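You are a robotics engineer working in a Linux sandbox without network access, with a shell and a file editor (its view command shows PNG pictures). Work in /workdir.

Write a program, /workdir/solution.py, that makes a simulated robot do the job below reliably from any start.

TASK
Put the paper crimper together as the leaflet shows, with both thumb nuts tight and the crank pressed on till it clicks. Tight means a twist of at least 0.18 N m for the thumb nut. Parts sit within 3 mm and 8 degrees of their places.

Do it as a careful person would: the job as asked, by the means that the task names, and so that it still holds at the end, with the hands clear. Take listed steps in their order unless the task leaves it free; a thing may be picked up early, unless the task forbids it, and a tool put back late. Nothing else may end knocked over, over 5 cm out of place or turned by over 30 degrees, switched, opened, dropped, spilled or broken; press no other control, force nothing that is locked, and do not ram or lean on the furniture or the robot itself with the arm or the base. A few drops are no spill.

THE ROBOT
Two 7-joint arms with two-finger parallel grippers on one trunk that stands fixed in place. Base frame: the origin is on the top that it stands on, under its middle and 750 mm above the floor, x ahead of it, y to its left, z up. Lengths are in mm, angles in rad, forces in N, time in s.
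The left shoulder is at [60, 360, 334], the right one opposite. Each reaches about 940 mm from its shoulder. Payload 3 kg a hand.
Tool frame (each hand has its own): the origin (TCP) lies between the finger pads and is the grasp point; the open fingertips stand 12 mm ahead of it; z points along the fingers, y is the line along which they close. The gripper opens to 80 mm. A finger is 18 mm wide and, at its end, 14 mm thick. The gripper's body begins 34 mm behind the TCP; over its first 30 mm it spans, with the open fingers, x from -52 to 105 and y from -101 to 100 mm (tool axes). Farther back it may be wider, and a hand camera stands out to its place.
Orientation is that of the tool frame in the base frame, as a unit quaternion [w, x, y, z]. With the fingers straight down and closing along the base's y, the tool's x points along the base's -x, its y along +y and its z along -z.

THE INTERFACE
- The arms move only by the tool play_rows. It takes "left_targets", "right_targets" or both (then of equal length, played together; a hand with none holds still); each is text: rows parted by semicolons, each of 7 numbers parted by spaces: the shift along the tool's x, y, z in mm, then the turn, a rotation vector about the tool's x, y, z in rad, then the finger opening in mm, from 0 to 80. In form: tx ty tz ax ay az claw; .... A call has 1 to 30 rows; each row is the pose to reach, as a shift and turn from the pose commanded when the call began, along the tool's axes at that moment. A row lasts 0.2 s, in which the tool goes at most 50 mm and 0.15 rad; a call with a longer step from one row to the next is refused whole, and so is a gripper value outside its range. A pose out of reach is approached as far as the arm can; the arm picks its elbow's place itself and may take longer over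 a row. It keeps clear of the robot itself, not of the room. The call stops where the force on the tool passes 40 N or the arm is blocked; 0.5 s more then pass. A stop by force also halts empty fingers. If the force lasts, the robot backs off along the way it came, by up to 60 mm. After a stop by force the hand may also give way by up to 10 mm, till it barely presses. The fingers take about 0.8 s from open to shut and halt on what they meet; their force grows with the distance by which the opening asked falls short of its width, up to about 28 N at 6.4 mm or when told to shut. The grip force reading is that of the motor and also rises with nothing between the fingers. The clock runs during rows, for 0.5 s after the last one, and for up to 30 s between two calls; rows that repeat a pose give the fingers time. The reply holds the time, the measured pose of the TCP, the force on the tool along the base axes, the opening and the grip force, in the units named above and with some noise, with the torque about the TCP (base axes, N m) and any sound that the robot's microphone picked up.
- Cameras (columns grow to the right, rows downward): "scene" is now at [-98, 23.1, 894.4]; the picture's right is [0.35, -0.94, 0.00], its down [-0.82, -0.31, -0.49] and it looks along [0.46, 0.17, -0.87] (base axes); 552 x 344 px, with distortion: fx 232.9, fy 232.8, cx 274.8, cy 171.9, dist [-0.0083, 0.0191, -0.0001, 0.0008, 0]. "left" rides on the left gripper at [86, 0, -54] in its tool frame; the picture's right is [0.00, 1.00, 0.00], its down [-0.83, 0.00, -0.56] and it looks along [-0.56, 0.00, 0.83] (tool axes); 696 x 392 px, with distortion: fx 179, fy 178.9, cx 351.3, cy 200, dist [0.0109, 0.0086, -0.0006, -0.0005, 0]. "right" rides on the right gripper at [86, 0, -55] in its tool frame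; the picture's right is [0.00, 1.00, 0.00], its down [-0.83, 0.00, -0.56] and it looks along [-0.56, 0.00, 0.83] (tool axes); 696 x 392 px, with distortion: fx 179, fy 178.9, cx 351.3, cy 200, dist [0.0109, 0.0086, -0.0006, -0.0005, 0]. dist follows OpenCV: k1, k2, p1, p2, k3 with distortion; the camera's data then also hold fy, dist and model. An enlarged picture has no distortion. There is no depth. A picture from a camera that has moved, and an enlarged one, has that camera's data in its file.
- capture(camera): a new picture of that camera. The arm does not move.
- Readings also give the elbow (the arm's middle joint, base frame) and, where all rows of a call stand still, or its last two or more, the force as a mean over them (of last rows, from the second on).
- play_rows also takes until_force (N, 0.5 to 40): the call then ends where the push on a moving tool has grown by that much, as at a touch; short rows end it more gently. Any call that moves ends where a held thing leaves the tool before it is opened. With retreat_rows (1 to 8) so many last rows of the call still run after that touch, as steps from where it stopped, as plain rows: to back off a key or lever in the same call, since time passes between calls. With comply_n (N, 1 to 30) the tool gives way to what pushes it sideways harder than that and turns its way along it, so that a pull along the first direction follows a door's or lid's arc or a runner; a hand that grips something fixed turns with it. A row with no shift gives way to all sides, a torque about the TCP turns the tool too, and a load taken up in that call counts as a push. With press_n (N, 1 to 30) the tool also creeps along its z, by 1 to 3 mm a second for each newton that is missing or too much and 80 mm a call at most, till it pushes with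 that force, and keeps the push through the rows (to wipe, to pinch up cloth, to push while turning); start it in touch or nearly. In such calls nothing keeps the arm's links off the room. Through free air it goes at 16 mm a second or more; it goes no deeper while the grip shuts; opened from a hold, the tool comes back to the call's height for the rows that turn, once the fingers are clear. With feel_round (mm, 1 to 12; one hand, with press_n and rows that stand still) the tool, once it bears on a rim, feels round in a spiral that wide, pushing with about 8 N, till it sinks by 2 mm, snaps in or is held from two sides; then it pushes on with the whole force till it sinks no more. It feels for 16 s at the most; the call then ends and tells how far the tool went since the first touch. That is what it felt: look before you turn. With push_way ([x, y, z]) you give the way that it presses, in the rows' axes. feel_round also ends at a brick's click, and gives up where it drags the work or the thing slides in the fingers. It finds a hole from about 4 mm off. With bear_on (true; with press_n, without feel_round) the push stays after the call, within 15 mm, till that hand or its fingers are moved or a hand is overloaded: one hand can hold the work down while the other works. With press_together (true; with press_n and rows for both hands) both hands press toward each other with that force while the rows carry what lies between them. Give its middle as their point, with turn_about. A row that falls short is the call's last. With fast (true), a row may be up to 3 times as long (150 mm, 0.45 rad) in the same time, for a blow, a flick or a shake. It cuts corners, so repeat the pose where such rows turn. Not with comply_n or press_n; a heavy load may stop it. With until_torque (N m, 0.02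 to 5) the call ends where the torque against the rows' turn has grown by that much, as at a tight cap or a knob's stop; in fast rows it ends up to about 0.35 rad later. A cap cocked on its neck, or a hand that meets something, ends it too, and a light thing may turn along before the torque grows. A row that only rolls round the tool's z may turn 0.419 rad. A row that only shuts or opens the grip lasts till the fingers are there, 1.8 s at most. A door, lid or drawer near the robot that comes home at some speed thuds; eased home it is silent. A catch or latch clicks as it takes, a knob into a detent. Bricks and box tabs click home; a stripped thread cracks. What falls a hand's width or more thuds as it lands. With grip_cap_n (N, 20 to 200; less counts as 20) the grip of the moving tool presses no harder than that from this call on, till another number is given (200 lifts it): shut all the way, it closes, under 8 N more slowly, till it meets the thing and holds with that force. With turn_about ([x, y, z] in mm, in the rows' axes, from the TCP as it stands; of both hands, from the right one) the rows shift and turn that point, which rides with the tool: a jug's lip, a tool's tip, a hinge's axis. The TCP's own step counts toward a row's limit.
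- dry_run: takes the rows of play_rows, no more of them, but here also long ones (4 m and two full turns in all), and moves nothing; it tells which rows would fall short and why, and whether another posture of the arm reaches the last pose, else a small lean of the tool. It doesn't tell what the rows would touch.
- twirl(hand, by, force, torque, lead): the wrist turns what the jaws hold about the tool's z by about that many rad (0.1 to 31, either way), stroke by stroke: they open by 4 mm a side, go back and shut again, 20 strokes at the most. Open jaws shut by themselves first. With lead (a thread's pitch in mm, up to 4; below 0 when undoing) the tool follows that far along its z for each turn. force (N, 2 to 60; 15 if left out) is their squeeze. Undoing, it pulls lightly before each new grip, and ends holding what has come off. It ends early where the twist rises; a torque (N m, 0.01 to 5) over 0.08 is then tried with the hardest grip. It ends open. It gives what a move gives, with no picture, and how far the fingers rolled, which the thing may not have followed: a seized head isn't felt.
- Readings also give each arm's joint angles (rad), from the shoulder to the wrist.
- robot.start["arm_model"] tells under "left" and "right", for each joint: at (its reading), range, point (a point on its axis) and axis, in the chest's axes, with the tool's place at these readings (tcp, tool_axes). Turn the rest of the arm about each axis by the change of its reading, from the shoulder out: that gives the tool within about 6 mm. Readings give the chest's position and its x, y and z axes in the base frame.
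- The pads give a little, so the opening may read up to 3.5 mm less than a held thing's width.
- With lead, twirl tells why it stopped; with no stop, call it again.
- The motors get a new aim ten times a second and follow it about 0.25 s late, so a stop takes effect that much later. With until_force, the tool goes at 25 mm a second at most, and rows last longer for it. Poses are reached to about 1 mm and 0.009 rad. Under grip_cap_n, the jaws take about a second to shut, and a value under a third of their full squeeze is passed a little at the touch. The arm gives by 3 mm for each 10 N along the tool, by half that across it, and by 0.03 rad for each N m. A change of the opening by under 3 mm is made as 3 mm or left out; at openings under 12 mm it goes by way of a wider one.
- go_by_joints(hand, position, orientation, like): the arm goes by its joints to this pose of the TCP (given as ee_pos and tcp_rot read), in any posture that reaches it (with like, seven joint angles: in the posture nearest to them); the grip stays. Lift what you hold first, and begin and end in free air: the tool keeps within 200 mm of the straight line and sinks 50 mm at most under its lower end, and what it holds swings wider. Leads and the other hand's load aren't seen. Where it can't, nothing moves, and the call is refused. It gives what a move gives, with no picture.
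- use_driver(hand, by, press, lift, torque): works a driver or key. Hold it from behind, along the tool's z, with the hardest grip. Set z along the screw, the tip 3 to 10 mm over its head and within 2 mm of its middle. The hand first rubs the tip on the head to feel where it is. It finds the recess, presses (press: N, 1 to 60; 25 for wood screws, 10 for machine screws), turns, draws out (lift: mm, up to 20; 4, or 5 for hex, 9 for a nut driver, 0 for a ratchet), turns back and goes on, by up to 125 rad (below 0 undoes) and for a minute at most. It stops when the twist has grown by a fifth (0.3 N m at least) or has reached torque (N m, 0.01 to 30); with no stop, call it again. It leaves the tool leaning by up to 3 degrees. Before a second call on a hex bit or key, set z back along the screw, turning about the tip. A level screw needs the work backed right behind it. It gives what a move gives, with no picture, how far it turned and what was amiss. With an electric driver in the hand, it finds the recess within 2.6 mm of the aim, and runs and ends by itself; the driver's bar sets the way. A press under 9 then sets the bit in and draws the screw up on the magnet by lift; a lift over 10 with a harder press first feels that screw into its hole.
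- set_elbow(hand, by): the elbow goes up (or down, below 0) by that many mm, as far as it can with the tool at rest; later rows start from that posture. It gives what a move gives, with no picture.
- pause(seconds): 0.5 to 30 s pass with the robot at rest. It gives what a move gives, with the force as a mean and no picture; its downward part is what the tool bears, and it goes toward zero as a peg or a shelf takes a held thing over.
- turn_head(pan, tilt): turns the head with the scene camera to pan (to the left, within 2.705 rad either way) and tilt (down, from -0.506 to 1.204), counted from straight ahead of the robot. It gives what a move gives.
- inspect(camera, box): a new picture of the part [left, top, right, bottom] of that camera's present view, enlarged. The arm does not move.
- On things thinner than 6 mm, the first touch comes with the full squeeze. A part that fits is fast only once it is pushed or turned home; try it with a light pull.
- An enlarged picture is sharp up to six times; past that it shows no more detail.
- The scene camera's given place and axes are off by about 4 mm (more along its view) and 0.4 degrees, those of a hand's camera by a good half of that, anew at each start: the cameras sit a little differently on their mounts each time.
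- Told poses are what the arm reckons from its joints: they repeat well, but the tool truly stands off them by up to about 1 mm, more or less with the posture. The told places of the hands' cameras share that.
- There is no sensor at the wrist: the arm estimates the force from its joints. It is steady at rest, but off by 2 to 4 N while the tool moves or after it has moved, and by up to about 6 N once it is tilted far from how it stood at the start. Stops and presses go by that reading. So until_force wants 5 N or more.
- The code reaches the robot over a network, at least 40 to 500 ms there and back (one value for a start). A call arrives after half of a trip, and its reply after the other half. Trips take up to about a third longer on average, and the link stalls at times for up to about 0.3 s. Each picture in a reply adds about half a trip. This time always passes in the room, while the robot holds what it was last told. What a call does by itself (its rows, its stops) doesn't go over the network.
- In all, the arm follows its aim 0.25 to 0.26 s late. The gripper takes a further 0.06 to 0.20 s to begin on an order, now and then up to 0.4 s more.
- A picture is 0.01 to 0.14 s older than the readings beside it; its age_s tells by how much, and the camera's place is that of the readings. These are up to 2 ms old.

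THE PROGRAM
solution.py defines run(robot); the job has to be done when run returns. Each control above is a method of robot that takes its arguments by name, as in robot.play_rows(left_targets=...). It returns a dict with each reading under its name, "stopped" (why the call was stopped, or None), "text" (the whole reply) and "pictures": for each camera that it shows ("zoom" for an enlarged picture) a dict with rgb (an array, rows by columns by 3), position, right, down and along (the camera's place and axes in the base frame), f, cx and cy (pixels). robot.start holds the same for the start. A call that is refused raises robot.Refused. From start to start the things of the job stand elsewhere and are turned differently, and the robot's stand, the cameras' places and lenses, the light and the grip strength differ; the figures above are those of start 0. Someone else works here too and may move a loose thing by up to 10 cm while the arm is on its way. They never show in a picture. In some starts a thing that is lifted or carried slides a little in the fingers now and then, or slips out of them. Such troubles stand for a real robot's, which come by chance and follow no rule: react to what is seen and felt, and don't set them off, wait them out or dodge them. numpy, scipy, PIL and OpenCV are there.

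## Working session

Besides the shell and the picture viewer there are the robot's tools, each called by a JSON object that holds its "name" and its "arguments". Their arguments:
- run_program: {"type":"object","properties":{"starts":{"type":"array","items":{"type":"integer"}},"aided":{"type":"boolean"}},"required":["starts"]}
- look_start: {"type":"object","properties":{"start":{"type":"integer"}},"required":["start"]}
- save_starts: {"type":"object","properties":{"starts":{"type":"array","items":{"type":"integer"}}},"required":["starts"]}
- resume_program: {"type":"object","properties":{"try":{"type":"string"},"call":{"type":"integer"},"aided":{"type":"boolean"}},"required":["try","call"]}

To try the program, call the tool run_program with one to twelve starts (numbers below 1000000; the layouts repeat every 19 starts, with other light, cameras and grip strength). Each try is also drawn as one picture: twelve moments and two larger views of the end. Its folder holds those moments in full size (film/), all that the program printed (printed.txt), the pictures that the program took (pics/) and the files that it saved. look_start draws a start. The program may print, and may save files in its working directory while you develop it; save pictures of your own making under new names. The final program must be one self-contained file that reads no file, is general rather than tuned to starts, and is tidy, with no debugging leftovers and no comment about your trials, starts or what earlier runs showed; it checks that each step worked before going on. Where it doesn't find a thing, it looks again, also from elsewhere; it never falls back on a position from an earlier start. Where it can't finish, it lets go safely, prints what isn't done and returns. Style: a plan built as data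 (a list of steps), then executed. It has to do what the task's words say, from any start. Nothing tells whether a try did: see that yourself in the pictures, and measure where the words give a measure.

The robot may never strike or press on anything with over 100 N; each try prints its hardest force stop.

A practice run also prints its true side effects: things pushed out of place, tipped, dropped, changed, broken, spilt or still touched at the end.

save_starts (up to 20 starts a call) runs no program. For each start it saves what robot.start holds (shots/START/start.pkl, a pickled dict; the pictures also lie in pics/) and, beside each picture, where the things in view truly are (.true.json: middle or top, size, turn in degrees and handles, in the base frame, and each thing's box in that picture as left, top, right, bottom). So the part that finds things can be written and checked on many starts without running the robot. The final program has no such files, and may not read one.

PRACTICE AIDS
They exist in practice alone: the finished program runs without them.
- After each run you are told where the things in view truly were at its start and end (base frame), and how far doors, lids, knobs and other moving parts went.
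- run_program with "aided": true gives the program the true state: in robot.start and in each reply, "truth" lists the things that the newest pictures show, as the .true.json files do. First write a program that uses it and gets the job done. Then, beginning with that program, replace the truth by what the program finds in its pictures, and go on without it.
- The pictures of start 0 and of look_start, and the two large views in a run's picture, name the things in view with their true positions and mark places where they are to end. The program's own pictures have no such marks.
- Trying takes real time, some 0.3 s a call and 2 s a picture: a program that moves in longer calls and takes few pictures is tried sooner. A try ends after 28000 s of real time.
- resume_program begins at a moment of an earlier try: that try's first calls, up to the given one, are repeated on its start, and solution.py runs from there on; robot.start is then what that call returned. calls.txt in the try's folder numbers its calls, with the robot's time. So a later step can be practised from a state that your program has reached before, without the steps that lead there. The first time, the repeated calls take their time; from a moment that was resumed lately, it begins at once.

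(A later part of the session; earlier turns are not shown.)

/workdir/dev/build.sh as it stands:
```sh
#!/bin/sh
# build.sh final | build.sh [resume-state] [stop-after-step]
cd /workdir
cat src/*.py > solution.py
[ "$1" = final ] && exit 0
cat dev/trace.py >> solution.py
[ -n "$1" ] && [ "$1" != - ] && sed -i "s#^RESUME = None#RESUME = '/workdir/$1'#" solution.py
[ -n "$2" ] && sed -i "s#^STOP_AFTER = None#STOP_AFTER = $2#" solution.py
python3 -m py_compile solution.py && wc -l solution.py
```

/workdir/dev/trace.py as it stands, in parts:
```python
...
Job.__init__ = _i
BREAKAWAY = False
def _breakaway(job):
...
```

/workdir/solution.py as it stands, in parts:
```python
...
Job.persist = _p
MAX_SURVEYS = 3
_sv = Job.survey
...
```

```bash
cd /workdir && sh dev/build.sh && sed -i 's/^BREAKAWAY = False/BREAKAWAY = True/; s/^MAX_SURVEYS = 3/MAX_SURVEYS = 5/' solution.py
```

```text
2018 solution.py
```

{"name": "run_program", "arguments": {"starts": [19,20,21,22,24,25,26,29,30,33,34,37], "aided": true}}

```text
start 19: the program ran to its end; ended at 812 s after 509 calls; force stops 0; side effects: none; picture: runs/032_start19/film.png
truly, at the start (base frame, mm): crimper base middle [254.0, 84.0, 38.0], turned -89.0 degrees; idler roller middle [185.0, 380.0, 30.0], turned -47.0 degrees; drive roller middle [179.0, 261.0, 38.0], turned -5.0 degrees; spacer sleeve middle [224.0, -71.0, 26.0], turned -101.0 degrees; spacer sleeve middle [212.0, -29.0, 26.0], turned 135.0 degrees; bridge plate middle [310.0, 295.0, 22.0], turned -90.0 degrees; thumb nut middle [281.0, -192.0, 13.0], turned 120.0 degrees; thumb nut middle [332.0, -41.0, 13.0], turned 94.0 degrees; crank middle [275.0, -92.0, 15.0], turned -111.0 degrees; orange middle [647.0, -526.0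, 106.0], turned -41.0 degrees; glue nozzle middle [480.0, -345.0, 169.0], turned to 120.0 degrees (shut 0.0, open 120.0); glue bottle collar middle [480.0, -345.0, 150.0], turned -128.0 degrees; orange middle [674.0, -591.0, 164.0], turned -90.0 degrees; crimper leaflet middle [494.0, 100.0, 133.0], turned -90.0 degrees; one-petal cone middle [710.0, -370.0, 6.0], its own corners [[694.0, -359.0, 13.0], [692.0, -381.0, 11.0], [726.0, -372.0, 2.0], [727.0, -369.0, 2.0]], 84% lying open; narrow two-petal cone middle [710.0, -310.0, 7.0], its own corners [[684.0, -315.0, 15.0], [684.0, -317.0, 9.0], [709.0, -336.0, 11.0], [723.0, -296.0, 4.0]], 100% lying open
truly, at the end (base frame, mm): crimper base middle [254.0, 84.0, 38.0], turned -89.0 degrees; idler roller middle [253.0, 106.0, 41.0], turned -91.0 degrees; drive roller middle [254.0, 63.0, 49.0], turned -50.0 degrees; spacer sleeve middle [254.0, 21.0, 36.0], turned -53.0 degrees; spacer sleeve middle [253.0, 148.0, 35.0], turned 129.0 degrees; bridge plate middle [254.0, 85.0, 59.0], turned -89.0 degrees; thumb nut middle [253.0, 148.0, 70.0], turned 22.0 degrees; thumb nut middle [313.0, 0.0, 7.0], turned 7.0 degrees; crank middle [275.0, -92.0, 15.0], turned -111.0 degrees; roller board middle [265.0, 295.0, 11.0], turned -90.0 degrees; crimper leaflet middle [494.0, 100.0, 133.0], turned -90.0 degrees; fittings board middle [265.0, -115.0, 12.0], turned -90.0 degrees; paper calyx middle [238.0, 501.0, 17.0], its own corners [[217.0, 522.0, 0.0], [212.0, 487.0, 0.0], [244.0, 472.0, 0.0], [252.0, 528.0, 0.0]], 100% lying open; glue dish middle [560.0, 445.0, 18.0], turned -90.0 degrees; large paper leaf middle [257.0, 585.0, 3.0], its own corners [[234.0, 592.0, 9.0], [244.0, 552.0, 3.0], [279.0, 576.0, 8.0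], [265.0, 627.0, 1.0]], 100% lying open
truly, parts that move: glue nozzle turns from 0 (shut) to 120 (open) degrees: 120 at the start, 120 to 120 on the way, 120 at the end
drive roller on the pink pin: the drive roller is not where it was seen
second thumb nut on its post: the thumb nut is no longer in the hand
second thumb nut on its post: the thumb nut is not where it was seen
second thumb nut on its post: the thumb nut is not where it was seen
second thumb nut on its post: the thumb nut is not where it was seen
second thumb nut on its post: the thumb nut is not where it was seen
Not done: second thumb nut on its post; second thumb nut tight; crank on the drive shaft; crank pressed till it clicks; crank turned as in the leaflet; hands clear
breakaway -65.0 [np.float64(0.23), np.float64(0.16), np.float64(0.12), np.float64(0.23), np.float64(0.09), np.float64(0.0), np.float64(0.03), np.float64(-0.04), np.float64(0.08), np.float64(0.08), np.float64(-0.14), np.float64(0.03), np.float64(0.21), np.float64(0.42)]
solution.py", line 1992, in _breakaway
    arm, grasp = job.hover_over(nut, x, 17, NUT_OPENING, range(0, 360, 15), (-20, -40))
                 ~~~~~~~~~~~~~~^^^^^^^^^^^^^^^^^^^^^^^^^^^^^^^^^^^^^^^^^^^^^^^^^^^^^^^^
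  File "solution.py", line 1708, in hover_over
    arm, way = self.easiest(find_way)
               ~~~~~~~~~~~~^^^^^^^^^^
  File "solution.py", line 1463, in easiest
    ways = [(arm, find_way(arm)) for arm in arms or self.arms.values()]
                  ~~~~~~~~^^^^^
  File "solution.py", line 1703, in find_way
    grasps = [thing.pose @ downward((0, 0, height), azimuth) for azimuth in azimuths]
              ^^^^^^^^^^
AttributeError: 'NoneType' object has no attribute 'pose'

end at 812.0

start 20: the program ran to its end; ended at 881 s after 618 calls; force stops 0; side effects: none; picture: runs/032_start20/film.png
truly, at the start (base frame, mm): crimper base middle [311.0, 44.0, 38.0], turned -84.0 degrees; idler roller middle [265.0, 329.0, 30.0], turned 91.0 degrees; drive roller middle [269.0, 218.0, 38.0], turned -41.0 degrees; spacer sleeve middle [368.0, -73.0, 26.0], turned -91.0 degrees; spacer sleeve middle [330.0, -198.0, 26.0], turned 19.0 degrees; bridge plate middle [360.0, 245.0, 22.0], turned -90.0 degrees; thumb nut middle [248.0, -182.0, 13.0], turned 157.0 degrees; thumb nut middle [350.0, -256.0, 8.0], turned -166.0 degrees; crank middle [282.0, -246.0, 13.0], turned -113.0 degrees; glue nozzle middle [530.0, -395.0, 169.0], turned to 120.0 degrees (shut 0.0, open 120.0); glue bottle collar middle [530.0, -395.0, 150.0], turned -128.0 degrees; crimper leaflet middle [546.0, 21.0, 133.0], turned -96.0 degrees; glue bottle middle [530.0, -395.0, 78.0], turned -128.0 degrees; narrow three-petal cone middle [650.0, -360.0, 27.0], its own corners [[624.0, -332.0, 2.0], [638.0, -398.0, 2.0], [675.0, -388.0, 2.0], [680.0, -333.0, 1.0]], 67% lying open; wide three-petal cone middle [650.0, -460.0, 18.0], its own corners [[614.0, -426.0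, 16.0], [622.0, -500.0, 9.0], [641.0, -499.0, 30.0], [675.0, -454.0, 3.0]], 52% lying open; bird house ornament middle [559.0, -657.0, 138.0], turned -144.0 degrees
truly, at the end (base frame, mm): crimper base middle [312.0, 41.0, 38.0], turned -85.0 degrees; idler roller middle [311.0, 62.0, 41.0], turned 171.0 degrees; drive roller middle [314.0, 20.0, 49.0], turned -74.0 degrees; bridge plate middle [312.0, 41.0, 59.0], turned -85.0 degrees; thumb nut middle [306.0, 105.0, 70.0], turned 163.0 degrees; thumb nut middle [318.0, -23.0, 70.0], turned 126.0 degrees; crank middle [320.0, 4.0, 90.0], turned -72.0 degrees; roller board middle [315.0, 245.0, 11.0], turned -90.0 degrees; crimper leaflet middle [546.0, 21.0, 133.0], turned -96.0 degrees; fittings board middle [302.0, -158.0, 12.0], turned -89.0 degrees; paper calyx middle [288.0, 451.0, 17.0], its own corners [[267.0, 472.0, 0.0], [262.0, 437.0, 0.0], [294.0, 422.0, 0.0], [302.0, 478.0, 0.0]], 100% lying open; glue dish middle [610.0, 395.0, 18.0], turned -90.0 degrees; large paper leaf middle [307.0, 535.0, 3.0], its own corners [[284.0, 542.0, 9.0], [294.0, 502.0, 3.0], [329.0, 526.0, 8.0], [315.0, 577.0, 1.0]], 100% lying open
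truly, parts that move: glue nozzle turns from 0 (shut) to 120 (open) degrees: 120 at the start, 120 to 120 on the way, 120 at the end; sixty second key slides from 0 (shut) to 2 (open) mm: -0 at the start, -0 to -0 on the way, -0 at the end; thirty second key slides from 0 (shut) to 2 (open) mm: -0 at the start, -0 to -0 on the way, -0 at the end
first thumb nut on its post: the thumb nut is no longer in the hand
first thumb nut on its post: the fingers did not close on the thumb nut
The paper crimper is put together.
breakaway -65.0 [np.float64(0.23), np.float64(0.23), np.float64(0.31), np.float64(0.54), np.float64(0.7), np.float64(0.65), np.float64(0.72), np.float64(0.82), np.float64(0.8), np.float64(0.69), np.float64(0.67), np.float64(0.51), np.float64(0.53), np.float64(0.47)]
Traceback (most recent call last):
  File "solution.py", line 2015, in run
    if BREAKAWAY: _breakaway(_T['job'])
                  ~~~~~~~~~~^^^^^^^^^^^
  File "solution.py", line 1992, in _breakaway
    arm, grasp = job.hover_over(nut, x, 17, NUT_OPENING, range(0, 360, 15), (-20, -40))
                 ~~~~~~~~~~~~~~^^^^^^^^^^^^^^^^^^^^^^^^^^^^^^^^^^^^^^^^^^^^^^^^^^^^^^^^
  File "solution.py", line 1709, in hover_over
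    if not self.travel(arm, way, opening):
           ~~~~~~~~~~~^^^^^^^^^^^^^^^^^^^
  File "solution.py", line 1442, in travel
    raise Setback(f'the {arm.side} arm finds no way')
<run_path>.Setback: the left arm finds no way

end at 880.5

start 21: the program ran to its end; ended at 800 s after 521 calls; force stops 0; side effects: none; picture: runs/032_start21/film.png
truly, at the start (base frame, mm): crimper base middle [315.0, 40.0, 38.0], turned -90.0 degrees; idler roller middle [220.0, 238.0, 30.0], turned -16.0 degrees; drive roller middle [210.0, 153.0, 36.0], turned -115.0 degrees; spacer sleeve middle [405.0, -205.0, 26.0], turned 18.0 degrees; spacer sleeve middle [224.0, -276.0, 8.0], turned 179.0 degrees; bridge plate middle [360.0, 245.0, 22.0], turned -90.0 degrees; thumb nut middle [206.0, -137.0, 8.0], turned 139.0 degrees; thumb nut middle [262.0, -181.0, 13.0], turned -47.0 degrees; crank middle [285.0, -77.0, 12.0], turned -32.0 degrees; glue nozzle middle [530.0, -395.0, 169.0], turned to 120.0 degrees (shut 0.0, open 120.0); glue bottle collar middle [530.0, -395.0, 150.0], turned -128.0 degrees; crimper leaflet middle [544.0, 30.0, 133.0], turned -93.0 degrees; glue bottle middle [530.0, -395.0, 78.0], turned -128.0 degrees; orange middle [697.0, -576.0, 106.0], turned -41.0 degrees; narrow three-petal cone middle [650.0, -360.0, 27.0], its own corners [[624.0, -332.0, 2.0], [638.0, -398.0, 2.0], [675.0, -388.0, 2.0], [680.0, -333.0, 1.0]], 67% lying open; wide three-petal cone middle [650.0, -460.0, 18.0], its own corners [[614.0, -426.0, 16.0], [622.0, -500.0, 9.0], [641.0, -499.0, 30.0], [675.0, -454.0, 3.0]], 52% lying open
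truly, at the end (base frame, mm): crimper base middle [314.0, 41.0, 38.0], turned -91.0 degrees; idler roller middle [314.0, 62.0, 41.0], turned -109.0 degrees; drive roller middle [314.0, 20.0, 49.0], turned -58.0 degrees; spacer sleeve middle [314.0, 105.0, 35.0], turned 79.0 degrees; bridge plate middle [314.0, 42.0, 59.0], turned -91.0 degrees; thumb nut middle [313.0, -23.0, 70.0], turned 140.0 degrees; thumb nut middle [315.0, 105.0, 70.0], turned -98.0 degrees; crank middle [317.0, 4.0, 90.0], turned -78.0 degrees; roller board middle [315.0, 245.0, 11.0], turned -90.0 degrees; crimper leaflet middle [544.0, 30.0, 133.0], turned -93.0 degrees; fittings board middle [315.0, -165.0, 12.0], turned -90.0 degrees; paper calyx middle [288.0, 451.0, 17.0], its own corners [[267.0, 472.0, 0.0], [262.0, 437.0, 0.0], [294.0, 422.0, 0.0], [302.0, 478.0, 0.0]], 100% lying open; glue dish middle [610.0, 395.0, 18.0], turned -90.0 degrees; large paper leaf middle [307.0, 535.0, 3.0], its own corners [[284.0, 542.0, 9.0], [294.0, 502.0, 3.0], [329.0, 526.0, 8.0], [315.0, 577.0, 1.0]], 100% lying open; paper square middle [470.0, 510.0, 1.0], its own corners [[417.0, 556.0, 0.0], [424.0, 457.0, 1.0], [523.0, 464.0, 0.0], [516.0, 563.0, 1.0]], 100% lying open
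truly, parts that move: glue nozzle turns from 0 (shut) to 120 (open) degrees: 120 at the start, 120 to 120 on the way, 120 at the end
The paper crimper is put together.
breakaway -65.0 [np.float64(0.25), np.float64(0.33), np.float64(0.37), np.float64(0.32), np.float64(0.32), np.float64(0.19), np.float64(0.24), np.float64(0.28), np.float64(0.2), np.float64(0.25), np.float64(0.15), np.float64(0.05), np.float64(-0.03), np.float64(0.06)]
Traceback (most recent call last):
  File "solution.py", line 2015, in run
    if BREAKAWAY: _breakaway(_T['job'])
                  ~~~~~~~~~~^^^^^^^^^^^
  File "solution.py", line 1992, in _breakaway
    arm, grasp = job.hover_over(nut, x, 17, NUT_OPENING, range(0, 360, 15), (-20, -40))
                 ~~~~~~~~~~~~~~^^^^^^^^^^^^^^^^^^^^^^^^^^^^^^^^^^^^^^^^^^^^^^^^^^^^^^^^
  File "solution.py", line 1709, in hover_over
    if not self.travel(arm, way, opening):
           ~~~~~~~~~~~^^^^^^^^^^^^^^^^^^^
  File "solution.py", line 1442, in travel
    raise Setback(f'the {arm.side} arm finds no way')
<run_path>.Setback: the left arm finds no way

end at 799.5

start 22: the program ran to its end; ended at 765 s after 548 calls; force stops 0; side effects: none; picture: runs/032_start22/film.png
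truly, at the start (base frame, mm): crimper base middle [345.0, 36.0, 38.0], turned -78.0 degrees; idler roller middle [263.0, 320.0, 30.0], turned -156.0 degrees; drive roller middle [220.0, 226.0, 38.0], turned 73.0 degrees; spacer sleeve middle [221.0, -230.0, 26.0], turned -132.0 degrees; spacer sleeve middle [352.0, -78.0, 26.0], turned 5.0 degrees; bridge plate middle [360.0, 245.0, 22.0], turned -90.0 degrees; thumb nut middle [402.0, -222.0, 13.0], turned 50.0 degrees; thumb nut middle [236.0, -99.0, 13.0], turned 10.0 degrees; crank middle [364.0, -131.0, 15.0], turned 94.0 degrees; glue nozzle middle [530.0, -395.0, 169.0], turned to 120.0 degrees (shut 0.0, open 120.0); glue bottle collar middle [530.0, -395.0, 150.0], turned -128.0 degrees; crimper leaflet middle [542.0, 74.0, 133.0], turned -87.0 degrees; glue bottle middle [530.0, -395.0, 78.0], turned -128.0 degrees; flattened three-petal cone middle [650.0, -260.0, 12.0], its own corners [[642.0, -239.0, 1.0], [615.0, -288.0, 0.0], [701.0, -304.0, 5.0], [647.0, -238.0, 3.0]], 64% lying open; narrow three-petal cone middle [650.0, -360.0, 27.0], its own corners [[624.0, -332.0, 2.0], [638.0, -398.0, 2.0], [675.0, -388.0, 2.0], [680.0, -333.0, 1.0]], 67% lying open; fittings board middle [315.0, -165.0, 12.0], turned -90.0 degrees
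truly, at the end (base frame, mm): crimper base middle [344.0, 37.0, 38.0], turned -79.0 degrees; idler roller middle [339.0, 58.0, 41.0], turned 131.0 degrees; drive roller middle [347.0, 17.0, 49.0], turned 137.0 degrees; bridge plate middle [343.0, 37.0, 59.0], turned -79.0 degrees; thumb nut middle [332.0, 100.0, 70.0], turned 37.0 degrees; thumb nut middle [356.0, -26.0, 70.0], turned 6.0 degrees; crank middle [354.0, 1.0, 90.0], turned -68.0 degrees; roller board middle [315.0, 245.0, 11.0], turned -90.0 degrees; crimper leaflet middle [542.0, 74.0, 133.0], turned -87.0 degrees; fittings board middle [315.0, -165.0, 12.0], turned -90.0 degrees; paper calyx middle [288.0, 451.0, 17.0], its own corners [[267.0, 472.0, 0.0], [262.0, 437.0, 0.0], [294.0, 422.0, 0.0], [302.0, 478.0, 0.0]], 100% lying open; glue dish middle [610.0, 395.0, 18.0], turned -90.0 degrees; paper square middle [470.0, 510.0, 1.0], its own corners [[417.0, 556.0, 0.0], [424.0, 457.0, 1.0], [523.0, 464.0, 0.0], [516.0, 563.0, 1.0]], 100% lying open; large paper leaf middle [307.0, 535.0, 3.0], its own corners [[284.0, 542.0, 9.0], [294.0, 502.0, 3.0], [329.0, 526.0, 8.0], [315.0, 577.0, 1.0]], 100% lying open
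truly, parts that move: glue nozzle turns from 0 (shut) to 120 (open) degrees: 120 at the start, 120 to 120 on the way, 120 at the end; sixty second key slides from 0 (shut) to 2 (open) mm: -0 at the start, -0 to -0 on the way, -0 at the end; thirty second key slides from 0 (shut) to 2 (open) mm: -0 at the start, -0 to -0 on the way, -0 at the end
The paper crimper is put together.
breakaway -65.0 [np.float64(0.35), np.float64(0.26), np.float64(0.22), np.float64(0.23), np.float64(0.31), np.float64(0.47), np.float64(0.73), np.float64(0.73), np.float64(0.58), np.float64(0.8), np.float64(0.69), np.float64(0.62), np.float64(0.5), np.float64(0.45)]
Traceback (most recent call last):
  File "solution.py", line 2015, in run
    if BREAKAWAY: _breakaway(_T['job'])
                  ~~~~~~~~~~^^^^^^^^^^^
  File "solution.py", line 1992, in _breakaway
    arm, grasp = job.hover_over(nut, x, 17, NUT_OPENING, range(0, 360, 15), (-20, -40))
                 ~~~~~~~~~~~~~~^^^^^^^^^^^^^^^^^^^^^^^^^^^^^^^^^^^^^^^^^^^^^^^^^^^^^^^^
  File "solution.py", line 1709, in hover_over
    if not self.travel(arm, way, opening):
           ~~~~~~~~~~~^^^^^^^^^^^^^^^^^^^
  File "solution.py", line 1442, in travel
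    raise Setback(f'the {arm.side} arm finds no way')
<run_path>.Setback: the left arm finds no way

end at 764.6

start 24: the program ran to its end; ended at 728 s after 568 calls; force stops 0; side effects: none; picture: runs/032_start24/film.png
truly, at the start (base frame, mm): crimper base middle [265.0, -10.0, 38.0], turned -90.0 degrees; idler roller middle [180.0, 236.0, 30.0], turned 5.0 degrees; drive roller middle [236.0, 173.0, 38.0], turned 2.0 degrees; spacer sleeve middle [218.0, -219.0, 26.0], turned 167.0 degrees; spacer sleeve middle [327.0, -136.0, 26.0], turned -105.0 degrees; bridge plate middle [302.0, 185.0, 22.0], turned -89.0 degrees; thumb nut middle [271.0, -236.0, 13.0], turned 161.0 degrees; thumb nut middle [179.0, -301.0, 13.0], turned 112.0 degrees; crank middle [164.0, -128.0, 11.0], turned 47.0 degrees; glue nozzle middle [480.0, -445.0, 169.0], turned to 120.0 degrees (shut 0.0, open 120.0); glue bottle collar middle [480.0, -445.0, 150.0], turned -128.0 degrees; crimper leaflet middle [497.0, 6.0, 133.0], turned -93.0 degrees; glue bottle middle [480.0, -445.0, 78.0], turned -128.0 degrees; narrow three-petal cone middle [600.0, -410.0, 27.0], its own corners [[574.0, -382.0, 2.0], [588.0, -448.0, 2.0], [625.0, -438.0, 2.0], [630.0, -383.0, 1.0]], 67% lying open; flattened three-petal cone middle [600.0, -310.0, 12.0], its own corners [[592.0, -289.0, 1.0], [565.0, -338.0, 0.0], [651.0, -354.0, 5.0], [597.0, -289.0, 3.0]], 64% lying open; wide three-petal cone middle [600.0, -510.0, 18.0], its own corners [[564.0, -476.0, 16.0], [572.0, -550.0, 9.0], [591.0, -550.0, 30.0], [625.0, -504.0, 3.0]], 52% lying open
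truly, at the end (base frame, mm): crimper base middle [265.0, -9.0, 38.0], turned -90.0 degrees; idler roller middle [265.0, 12.0, 41.0], turned -13.0 degrees; drive roller middle [265.0, -30.0, 49.0], turned -77.0 degrees; spacer sleeve middle [265.0, -73.0, 36.0], turned 129.0 degrees; spacer sleeve middle [265.0, 55.0, 35.0], turned 176.0 degrees; bridge plate middle [265.0, -8.0, 59.0], turned -90.0 degrees; thumb nut middle [265.0, 55.0, 70.0], turned -175.0 degrees; thumb nut middle [179.0, -301.0, 13.0], turned 112.0 degrees; crank middle [164.0, -128.0, 11.0], turned 47.0 degrees; roller board middle [258.0, 185.0, 11.0], turned -89.0 degrees; crimper leaflet middle [497.0, 6.0, 133.0], turned -93.0 degrees; fittings board middle [261.0, -218.0, 12.0], turned -88.0 degrees; paper calyx middle [238.0, 401.0, 17.0], its own corners [[217.0, 422.0, 0.0], [212.0, 387.0, 0.0], [244.0, 372.0, 0.0], [252.0, 428.0, 0.0]], 100% lying open; glue dish middle [560.0, 345.0, 18.0], turned -90.0 degrees; large paper leaf middle [257.0, 485.0, 3.0], its own corners [[234.0, 492.0, 9.0], [244.0, 452.0, 3.0], [279.0, 476.0, 8.0], [265.0, 527.0, 1.0]], 100% lying open; paper square middle [420.0, 460.0, 1.0], its own corners [[367.0, 506.0, 0.0], [374.0, 407.0, 1.0], [473.0, 414.0, 0.0], [467.0, 513.0, 1.0]], 100% lying open
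truly, parts that move: glue nozzle turns from 0 (shut) to 120 (open) degrees: 120 at the start, 120 to 120 on the way, 120 at the end; glue gun trigger slides from 0 (shut) to 12 (open) mm: -0 at the start, -0 to -0 on the way, -0 at the end
second thumb nut on its post: the thumb nut could not be approached
second thumb nut on its post: the thumb nut could not be approached
second thumb nut on its post: the thumb nut could not be approached
second thumb nut on its post: the thumb nut could not be approached
second thumb nut on its post: the thumb nut could not be approached
Not done: second thumb nut on its post; second thumb nut tight; crank on the drive shaft; crank pressed till it clicks; crank turned as in the leaflet; hands clear
breakaway -65.0 [np.float64(0.35), np.float64(0.29), np.float64(0.33), np.float64(0.33), np.float64(0.35), np.float64(0.31), np.float64(0.36), np.float64(0.35), np.float64(0.22), np.float64(0.27), np.float64(0.43), np.float64(0.66), np.float64(0.8), np.float64(0.94)]
solution.py", line 1992, in _breakaway
    arm, grasp = job.hover_over(nut, x, 17, NUT_OPENING, range(0, 360, 15), (-20, -40))
                 ~~~~~~~~~~~~~~^^^^^^^^^^^^^^^^^^^^^^^^^^^^^^^^^^^^^^^^^^^^^^^^^^^^^^^^
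  File "solution.py", line 1708, in hover_over
    arm, way = self.easiest(find_way)
               ~~~~~~~~~~~~^^^^^^^^^^
  File "solution.py", line 1463, in easiest
    ways = [(arm, find_way(arm)) for arm in arms or self.arms.values()]
                  ~~~~~~~~^^^^^
  File "solution.py", line 1703, in find_way
    grasps = [thing.pose @ downward((0, 0, height), azimuth) for azimuth in azimuths]
              ^^^^^^^^^^
AttributeError: 'NoneType' object has no attribute 'pose'

end at 728.1

start 25: the program ran to its end; ended at 763 s after 514 calls; force stops 0; side effects: none; picture: runs/032_start25/film.png
truly, at the start (base frame, mm): crimper base middle [264.0, 91.0, 38.0], turned -84.0 degrees; idler roller middle [237.0, 371.0, 30.0], turned -48.0 degrees; drive roller middle [239.0, 275.0, 38.0], turned -22.0 degrees; spacer sleeve middle [255.0, -30.0, 26.0], turned -95.0 degrees; spacer sleeve middle [315.0, -32.0, 26.0], turned -72.0 degrees; bridge plate middle [310.0, 295.0, 22.0], turned -90.0 degrees; thumb nut middle [274.0, -81.0, 13.0], turned -54.0 degrees; thumb nut middle [329.0, -165.0, 13.0], turned 23.0 degrees; crank middle [259.0, -168.0, 15.0], turned 42.0 degrees; crimper leaflet middle [489.0, 166.0, 133.0], turned -90.0 degrees; glue nozzle middle [480.0, -345.0, 169.0], turned to 120.0 degrees (shut 0.0, open 120.0); glue bottle collar middle [480.0, -345.0, 150.0], turned -128.0 degrees; flattened three-petal cone middle [600.0, -210.0, 12.0], its own corners [[592.0, -189.0, 1.0], [565.0, -238.0, 0.0], [651.0, -254.0, 5.0], [597.0, -188.0, 3.0]], 64% lying open; glue bottle middle [480.0, -345.0, 78.0], turned -128.0 degrees; glue dish middle [560.0, 445.0, 18.0], turned -90.0 degrees; narrow three-petal cone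 middle [600.0, -310.0, 27.0], its own corners [[574.0, -282.0, 2.0], [588.0, -348.0, 2.0], [625.0, -338.0, 2.0], [630.0, -283.0, 1.0]], 67% lying open
truly, at the end (base frame, mm): crimper base middle [264.0, 92.0, 38.0], turned -84.0 degrees; idler roller middle [261.0, 113.0, 41.0], turned 173.0 degrees; drive roller middle [266.0, 71.0, 49.0], turned -19.0 degrees; spacer sleeve middle [270.0, 29.0, 35.0], turned -104.0 degrees; spacer sleeve middle [257.0, 156.0, 35.0], turned -48.0 degrees; bridge plate middle [263.0, 92.0, 59.0], turned -84.0 degrees; thumb nut middle [257.0, 155.0, 70.0], turned -64.0 degrees; thumb nut middle [270.0, 28.0, 70.0], turned -17.0 degrees; crank middle [271.0, 55.0, 90.0], turned -71.0 degrees; roller board middle [265.0, 295.0, 11.0], turned -90.0 degrees; crimper leaflet middle [489.0, 166.0, 133.0], turned -90.0 degrees; fittings board middle [265.0, -115.0, 12.0], turned -90.0 degrees; paper calyx middle [238.0, 501.0, 17.0], its own corners [[217.0, 522.0, 0.0], [212.0, 487.0, 0.0], [244.0, 472.0, 0.0], [252.0, 528.0, 0.0]], 100% lying open; glue dish middle [560.0, 445.0, 18.0], turned -90.0 degrees; large paper leaf middle [257.0, 585.0, 3.0], its own corners [[234.0, 592.0, 9.0], [244.0, 552.0, 3.0], [279.0, 576.0, 8.0], [265.0, 627.0, 1.0]], 100% lying open
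truly, parts that move: glue nozzle turns from 0 (shut) to 120 (open) degrees: 120 at the start, 120 to 120 on the way, 120 at the end
The paper crimper is put together.
breakaway -65.0 [np.float64(0.27), np.float64(0.22), np.float64(0.08), np.float64(-0.0), np.float64(-0.05), np.float64(-0.0), np.float64(-0.02), np.float64(-0.06), np.float64(-0.07), np.float64(-0.15), np.float64(-0.13), np.float64(-0.13), np.float64(-0.18), np.float64(-0.32)]
Traceback (most recent call last):
  File "solution.py", line 2015, in run
    if BREAKAWAY: _breakaway(_T['job'])
                  ~~~~~~~~~~^^^^^^^^^^^
  File "solution.py", line 1992, in _breakaway
    arm, grasp = job.hover_over(nut, x, 17, NUT_OPENING, range(0, 360, 15), (-20, -40))
                 ~~~~~~~~~~~~~~^^^^^^^^^^^^^^^^^^^^^^^^^^^^^^^^^^^^^^^^^^^^^^^^^^^^^^^^
  File "solution.py", line 1709, in hover_over
    if not self.travel(arm, way, opening):
           ~~~~~~~~~~~^^^^^^^^^^^^^^^^^^^
  File "solution.py", line 1442, in travel
    raise Setback(f'the {arm.side} arm finds no way')
<run_path>.Setback: the left arm finds no way

end at 762.6

start 26: the program ran to its end; ended at 257 s after 155 calls; force stops 0; side effects: none; picture: runs/032_start26/film.png
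truly, at the start (base frame, mm): crimper base middle [304.0, 36.0, 38.0], turned -91.0 degrees; idler roller middle [241.0, 324.0, 30.0], turned -54.0 degrees; drive roller middle [300.0, 205.0, 38.0], turned -18.0 degrees; spacer sleeve middle [230.0, -248.0, 26.0], turned 65.0 degrees; spacer sleeve middle [239.0, -187.0, 26.0], turned 26.0 degrees; bridge plate middle [360.0, 245.0, 22.0], turned -90.0 degrees; thumb nut middle [385.0, -124.0, 13.0], turned 171.0 degrees; thumb nut middle [277.0, -131.0, 13.0], turned 4.0 degrees; crank middle [383.0, -235.0, 14.0], turned -46.0 degrees; glue nozzle middle [530.0, -395.0, 169.0], turned to 120.0 degrees (shut 0.0, open 120.0); glue bottle collar middle [530.0, -395.0, 150.0], turned -128.0 degrees; glue bottle middle [530.0, -395.0, 78.0], turned -128.0 degrees; crimper leaflet middle [542.0, 88.0, 133.0], turned -94.0 degrees; narrow three-petal cone middle [650.0, -360.0, 27.0], its own corners [[624.0, -332.0, 2.0], [638.0, -398.0, 2.0], [675.0, -388.0, 2.0], [680.0, -333.0, 1.0]], 67% lying open; wide three-petal cone middle [650.0, -460.0, 18.0], its own corners [[614.0, -426.0, 16.0], [622.0, -500.0, 9.0], [641.0, -499.0, 30.0], [675.0, -454.0, 3.0]], 52% lying open; orange middle [697.0, -576.0, 106.0], turned -41.0 degrees
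truly, at the end (base frame, mm): crimper base middle [304.0, 36.0, 38.0], turned -91.0 degrees; idler roller middle [304.0, 57.0, 41.0], turned -40.0 degrees; drive roller middle [396.0, 463.0, 24.0], turned 32.0 degrees; spacer sleeve middle [230.0, -248.0, 26.0], turned 65.0 degrees; spacer sleeve middle [239.0, -187.0, 26.0], turned 26.0 degrees; bridge plate middle [360.0, 245.0, 22.0], turned -90.0 degrees; thumb nut middle [385.0, -124.0, 13.0], turned 171.0 degrees; thumb nut middle [277.0, -131.0, 13.0], turned 4.0 degrees; crank middle [383.0, -235.0, 14.0], turned -46.0 degrees
truly, parts that move: glue nozzle turns from 0 (shut) to 120 (open) degrees: 120 at the start, 120 to 120 on the way, 120 at the end; thirty second key slides from 0 (shut) to 2 (open) mm: -0 at the start, -0 to -0 on the way, -0 at the end
drive roller on the pink pin: the drive roller is not where it was seen
drive roller on the pink pin: the drive roller is no longer in the hand
drive roller on the pink pin: the drive roller is not where it was seen
drive roller on the pink pin: the drive roller is not where it was seen
drive roller on the pink pin: the drive roller is not where it was seen
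Not done: drive roller on the pink pin; first sleeve on its post; second sleeve on its post; bridge over the posts and shafts; first thumb nut on its post; first thumb nut tight; second thumb nut on its post; second thumb nut tight; crank on the drive shaft; crank pressed till it clicks; crank turned as in the leaflet; hands clear
solution.py", line 1992, in _breakaway
    arm, grasp = job.hover_over(nut, x, 17, NUT_OPENING, range(0, 360, 15), (-20, -40))
                 ~~~~~~~~~~~~~~^^^^^^^^^^^^^^^^^^^^^^^^^^^^^^^^^^^^^^^^^^^^^^^^^^^^^^^^
  File "solution.py", line 1708, in hover_over
    arm, way = self.easiest(find_way)
               ~~~~~~~~~~~~^^^^^^^^^^
  File "solution.py", line 1463, in easiest
    ways = [(arm, find_way(arm)) for arm in arms or self.arms.values()]
                  ~~~~~~~~^^^^^
  File "solution.py", line 1703, in find_way
    grasps = [thing.pose @ downward((0, 0, height), azimuth) for azimuth in azimuths]
              ^^^^^^^^^^
AttributeError: 'NoneType' object has no attribute 'pose'

end at 256.8

start 29: the program ran to its end; ended at 988 s after 581 calls; force stops 0; side effects: none; picture: runs/032_start29/film.png
truly, at the start (base frame, mm): crimper base middle [269.0, 99.0, 38.0], turned -88.0 degrees; idler roller middle [230.0, 324.0, 30.0], turned -44.0 degrees; drive roller middle [172.0, 248.0, 38.0], turned -171.0 degrees; spacer sleeve middle [264.0, -81.0, 26.0], turned 134.0 degrees; spacer sleeve middle [363.0, -149.0, 26.0], turned -129.0 degrees; bridge plate middle [307.0, 317.0, 22.0], turned -87.0 degrees; thumb nut middle [262.0, -180.0, 13.0], turned -73.0 degrees; thumb nut middle [168.0, -195.0, 13.0], turned 57.0 degrees; crank middle [255.0, -132.0, 15.0], turned 12.0 degrees; glue nozzle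 middle [480.0, -345.0, 169.0], turned to 120.0 degrees (shut 0.0, open 120.0); glue bottle collar middle [480.0, -345.0, 150.0], turned -128.0 degrees; narrow three-petal cone middle [600.0, -310.0, 27.0], its own corners [[574.0, -282.0, 2.0], [588.0, -348.0, 2.0], [625.0, -338.0, 2.0], [630.0, -283.0, 1.0]], 67% lying open; glue bottle middle [480.0, -345.0, 78.0], turned -128.0 degrees; crimper leaflet middle [493.0, 98.0, 133.0], turned -92.0 degrees; flattened three-petal cone middle [600.0, -210.0, 12.0], its own corners [[592.0, -189.0, 1.0], [565.0, -238.0, 0.0], [651.0, -254.0, 5.0], [597.0, -189.0, 3.0]], 64% lying open; wide two-petal cone middle [710.0, -230.0, 11.0], its own corners [[680.0, -223.0, 23.0], [700.0, -257.0, 1.0], [711.0, -264.0, 15.0], [728.0, -215.0, 4.0]], 48% lying open
truly, at the end (base frame, mm): crimper base middle [270.0, 101.0, 38.0], turned -87.0 degrees; idler roller middle [269.0, 122.0, 41.0], turned -136.0 degrees; drive roller middle [271.0, 80.0, 49.0], turned -154.0 degrees; spacer sleeve middle [273.0, 37.0, 35.0], turned 147.0 degrees; spacer sleeve middle [267.0, 165.0, 35.0], turned -69.0 degrees; bridge plate middle [270.0, 101.0, 59.0], turned -88.0 degrees; thumb nut middle [267.0, 165.0, 70.0], turned -64.0 degrees; thumb nut middle [273.0, 37.0, 70.0], turned 39.0 degrees; crank middle [275.0, 64.0, 90.0], turned -75.0 degrees; roller board middle [262.0, 315.0, 11.0], turned -87.0 degrees; crimper leaflet middle [493.0, 98.0, 133.0], turned -92.0 degrees; fittings board middle [265.0, -115.0, 12.0], turned -90.0 degrees; paper calyx middle [239.0, 501.0, 17.0], its own corners [[217.0, 522.0, 0.0], [212.0, 487.0, 0.0], [244.0, 472.0, 0.0], [252.0, 528.0, 0.0]], 100% lying open; glue dish middle [560.0, 445.0,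 18.0], turned -90.0 degrees; large paper leaf middle [257.0, 585.0, 3.0], its own corners [[234.0, 592.0, 9.0], [244.0, 552.0, 3.0], [279.0, 576.0, 8.0], [265.0, 627.0, 1.0]], 100% lying open; paper square middle [420.0, 560.0, 1.0], its own corners [[367.0, 606.0, 0.0], [374.0, 507.0, 1.0], [473.0, 514.0, 0.0], [467.0, 613.0, 1.0]], 100% lying open
truly, parts that move: glue nozzle turns from 0 (shut) to 120 (open) degrees: 120 at the start, 120 to 120 on the way, 120 at the end
first thumb nut on its post: the thumb nut could not be approached
The paper crimper is put together.
breakaway -65.0 [np.float64(-0.04), np.float64(-0.13), np.float64(-0.1), np.float64(-0.04), np.float64(-0.06), np.float64(0.16), np.float64(0.47), np.float64(0.67), np.float64(0.73), np.float64(0.46), np.float64(0.58), np.float64(0.58), np.float64(0.39), np.float64(0.52)]
Traceback (most recent call last):
  File "solution.py", line 2015, in run
    if BREAKAWAY: _breakaway(_T['job'])
                  ~~~~~~~~~~^^^^^^^^^^^
  File "solution.py", line 1992, in _breakaway
    arm, grasp = job.hover_over(nut, x, 17, NUT_OPENING, range(0, 360, 15), (-20, -40))
                 ~~~~~~~~~~~~~~^^^^^^^^^^^^^^^^^^^^^^^^^^^^^^^^^^^^^^^^^^^^^^^^^^^^^^^^
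  File "solution.py", line 1709, in hover_over
    if not self.travel(arm, way, opening):
           ~~~~~~~~~~~^^^^^^^^^^^^^^^^^^^
  File "solution.py", line 1442, in travel
    raise Setback(f'the {arm.side} arm finds no way')
<run_path>.Setback: the left arm finds no way

end at 987.8

start 30: the program ran to its end; ended at 191 s after 124 calls; force stops 0; side effects: none; picture: runs/032_start30/film.png
truly, at the start (base frame, mm): crimper base middle [267.0, 104.0, 38.0], turned -93.0 degrees; idler roller middle [248.0, 319.0, 30.0], turned 95.0 degrees; drive roller middle [213.0, 247.0, 38.0], turned -90.0 degrees; spacer sleeve middle [301.0, -68.0, 26.0], turned 68.0 degrees; spacer sleeve middle [288.0, -238.0, 8.0], turned 0.0 degrees; bridge plate middle [310.0, 295.0, 22.0], turned -90.0 degrees; thumb nut middle [345.0, -203.0, 13.0], turned 75.0 degrees; thumb nut middle [232.0, -89.0, 13.0], turned 31.0 degrees; crank middle [349.0, -32.0, 13.0], turned -90.0 degrees; glue nozzle middle [480.0, -345.0, 169.0], turned to 120.0 degrees (shut 0.0, open 120.0); glue bottle collar middle [480.0, -345.0, 150.0], turned -128.0 degrees; crimper leaflet middle [497.0, 150.0, 133.0], turned -93.0 degrees; flattened three-petal cone middle [600.0, -210.0, 12.0], its own corners [[592.0, -189.0, 1.0], [565.0, -238.0, 0.0], [651.0, -254.0, 5.0], [597.0, -188.0, 3.0]], 64% lying open; glue bottle middle [480.0, -345.0, 78.0], turned -128.0 degrees; narrow three-petal cone middle [600.0, -310.0, 27.0], its own corners [[574.0, -282.0, 2.0], [588.0, -348.0, 2.0], [625.0, -338.0, 2.0], [630.0, -283.0, 1.0]], 67% lying open; wide two-petal cone middle [710.0, -230.0, 11.0], its own corners [[680.0, -223.0, 23.0], [700.0, -257.0, 1.0], [711.0, -264.0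, 15.0], [728.0, -215.0, 4.0]], 48% lying open
truly, at the end (base frame, mm): crimper base middle [267.0, 104.0, 38.0], turned -93.0 degrees; idler roller middle [248.0, 319.0, 30.0], turned 95.0 degrees; drive roller middle [213.0, 247.0, 38.0], turned -90.0 degrees; spacer sleeve middle [301.0, -68.0, 26.0], turned 68.0 degrees; spacer sleeve middle [288.0, -238.0, 8.0], turned 0.0 degrees; bridge plate middle [310.0, 295.0, 22.0], turned -90.0 degrees; thumb nut middle [345.0, -203.0, 13.0], turned 75.0 degrees; thumb nut middle [232.0, -89.0, 13.0], turned 31.0 degrees; crank middle [349.0, -32.0, 13.0], turned -90.0 degrees; art brush middle [-60.0, -590.0, 5.0], turned -90.0 degrees
truly, parts that move: glue nozzle turns from 0 (shut) to 120 (open) degrees: 120 at the start, 120 to 120 on the way, 120 at the end
calibrate the right camera: the right camera could not be calibrated
calibrate the right camera: the right camera could not be calibrated
calibrate the right camera: the right camera could not be calibrated
calibrate the right camera: the right camera could not be calibrated
calibrate the right camera: the right camera could not be calibrated
Not done: calibrate the right camera; idler roller on the white pin; drive roller on the pink pin; first sleeve on its post; second sleeve on its post; bridge over the posts and shafts; first thumb nut on its post; first thumb nut tight; second thumb nut on its post; second thumb nut tight; crank on the drive shaft; crank pressed till it clicks; crank turned as in the leaflet; hands clear
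solution.py", line 1992, in _breakaway
    arm, grasp = job.hover_over(nut, x, 17, NUT_OPENING, range(0, 360, 15), (-20, -40))
                 ~~~~~~~~~~~~~~^^^^^^^^^^^^^^^^^^^^^^^^^^^^^^^^^^^^^^^^^^^^^^^^^^^^^^^^
  File "solution.py", line 1708, in hover_over
    arm, way = self.easiest(find_way)
               ~~~~~~~~~~~~^^^^^^^^^^
  File "solution.py", line 1463, in easiest
    ways = [(arm, find_way(arm)) for arm in arms or self.arms.values()]
                  ~~~~~~~~^^^^^
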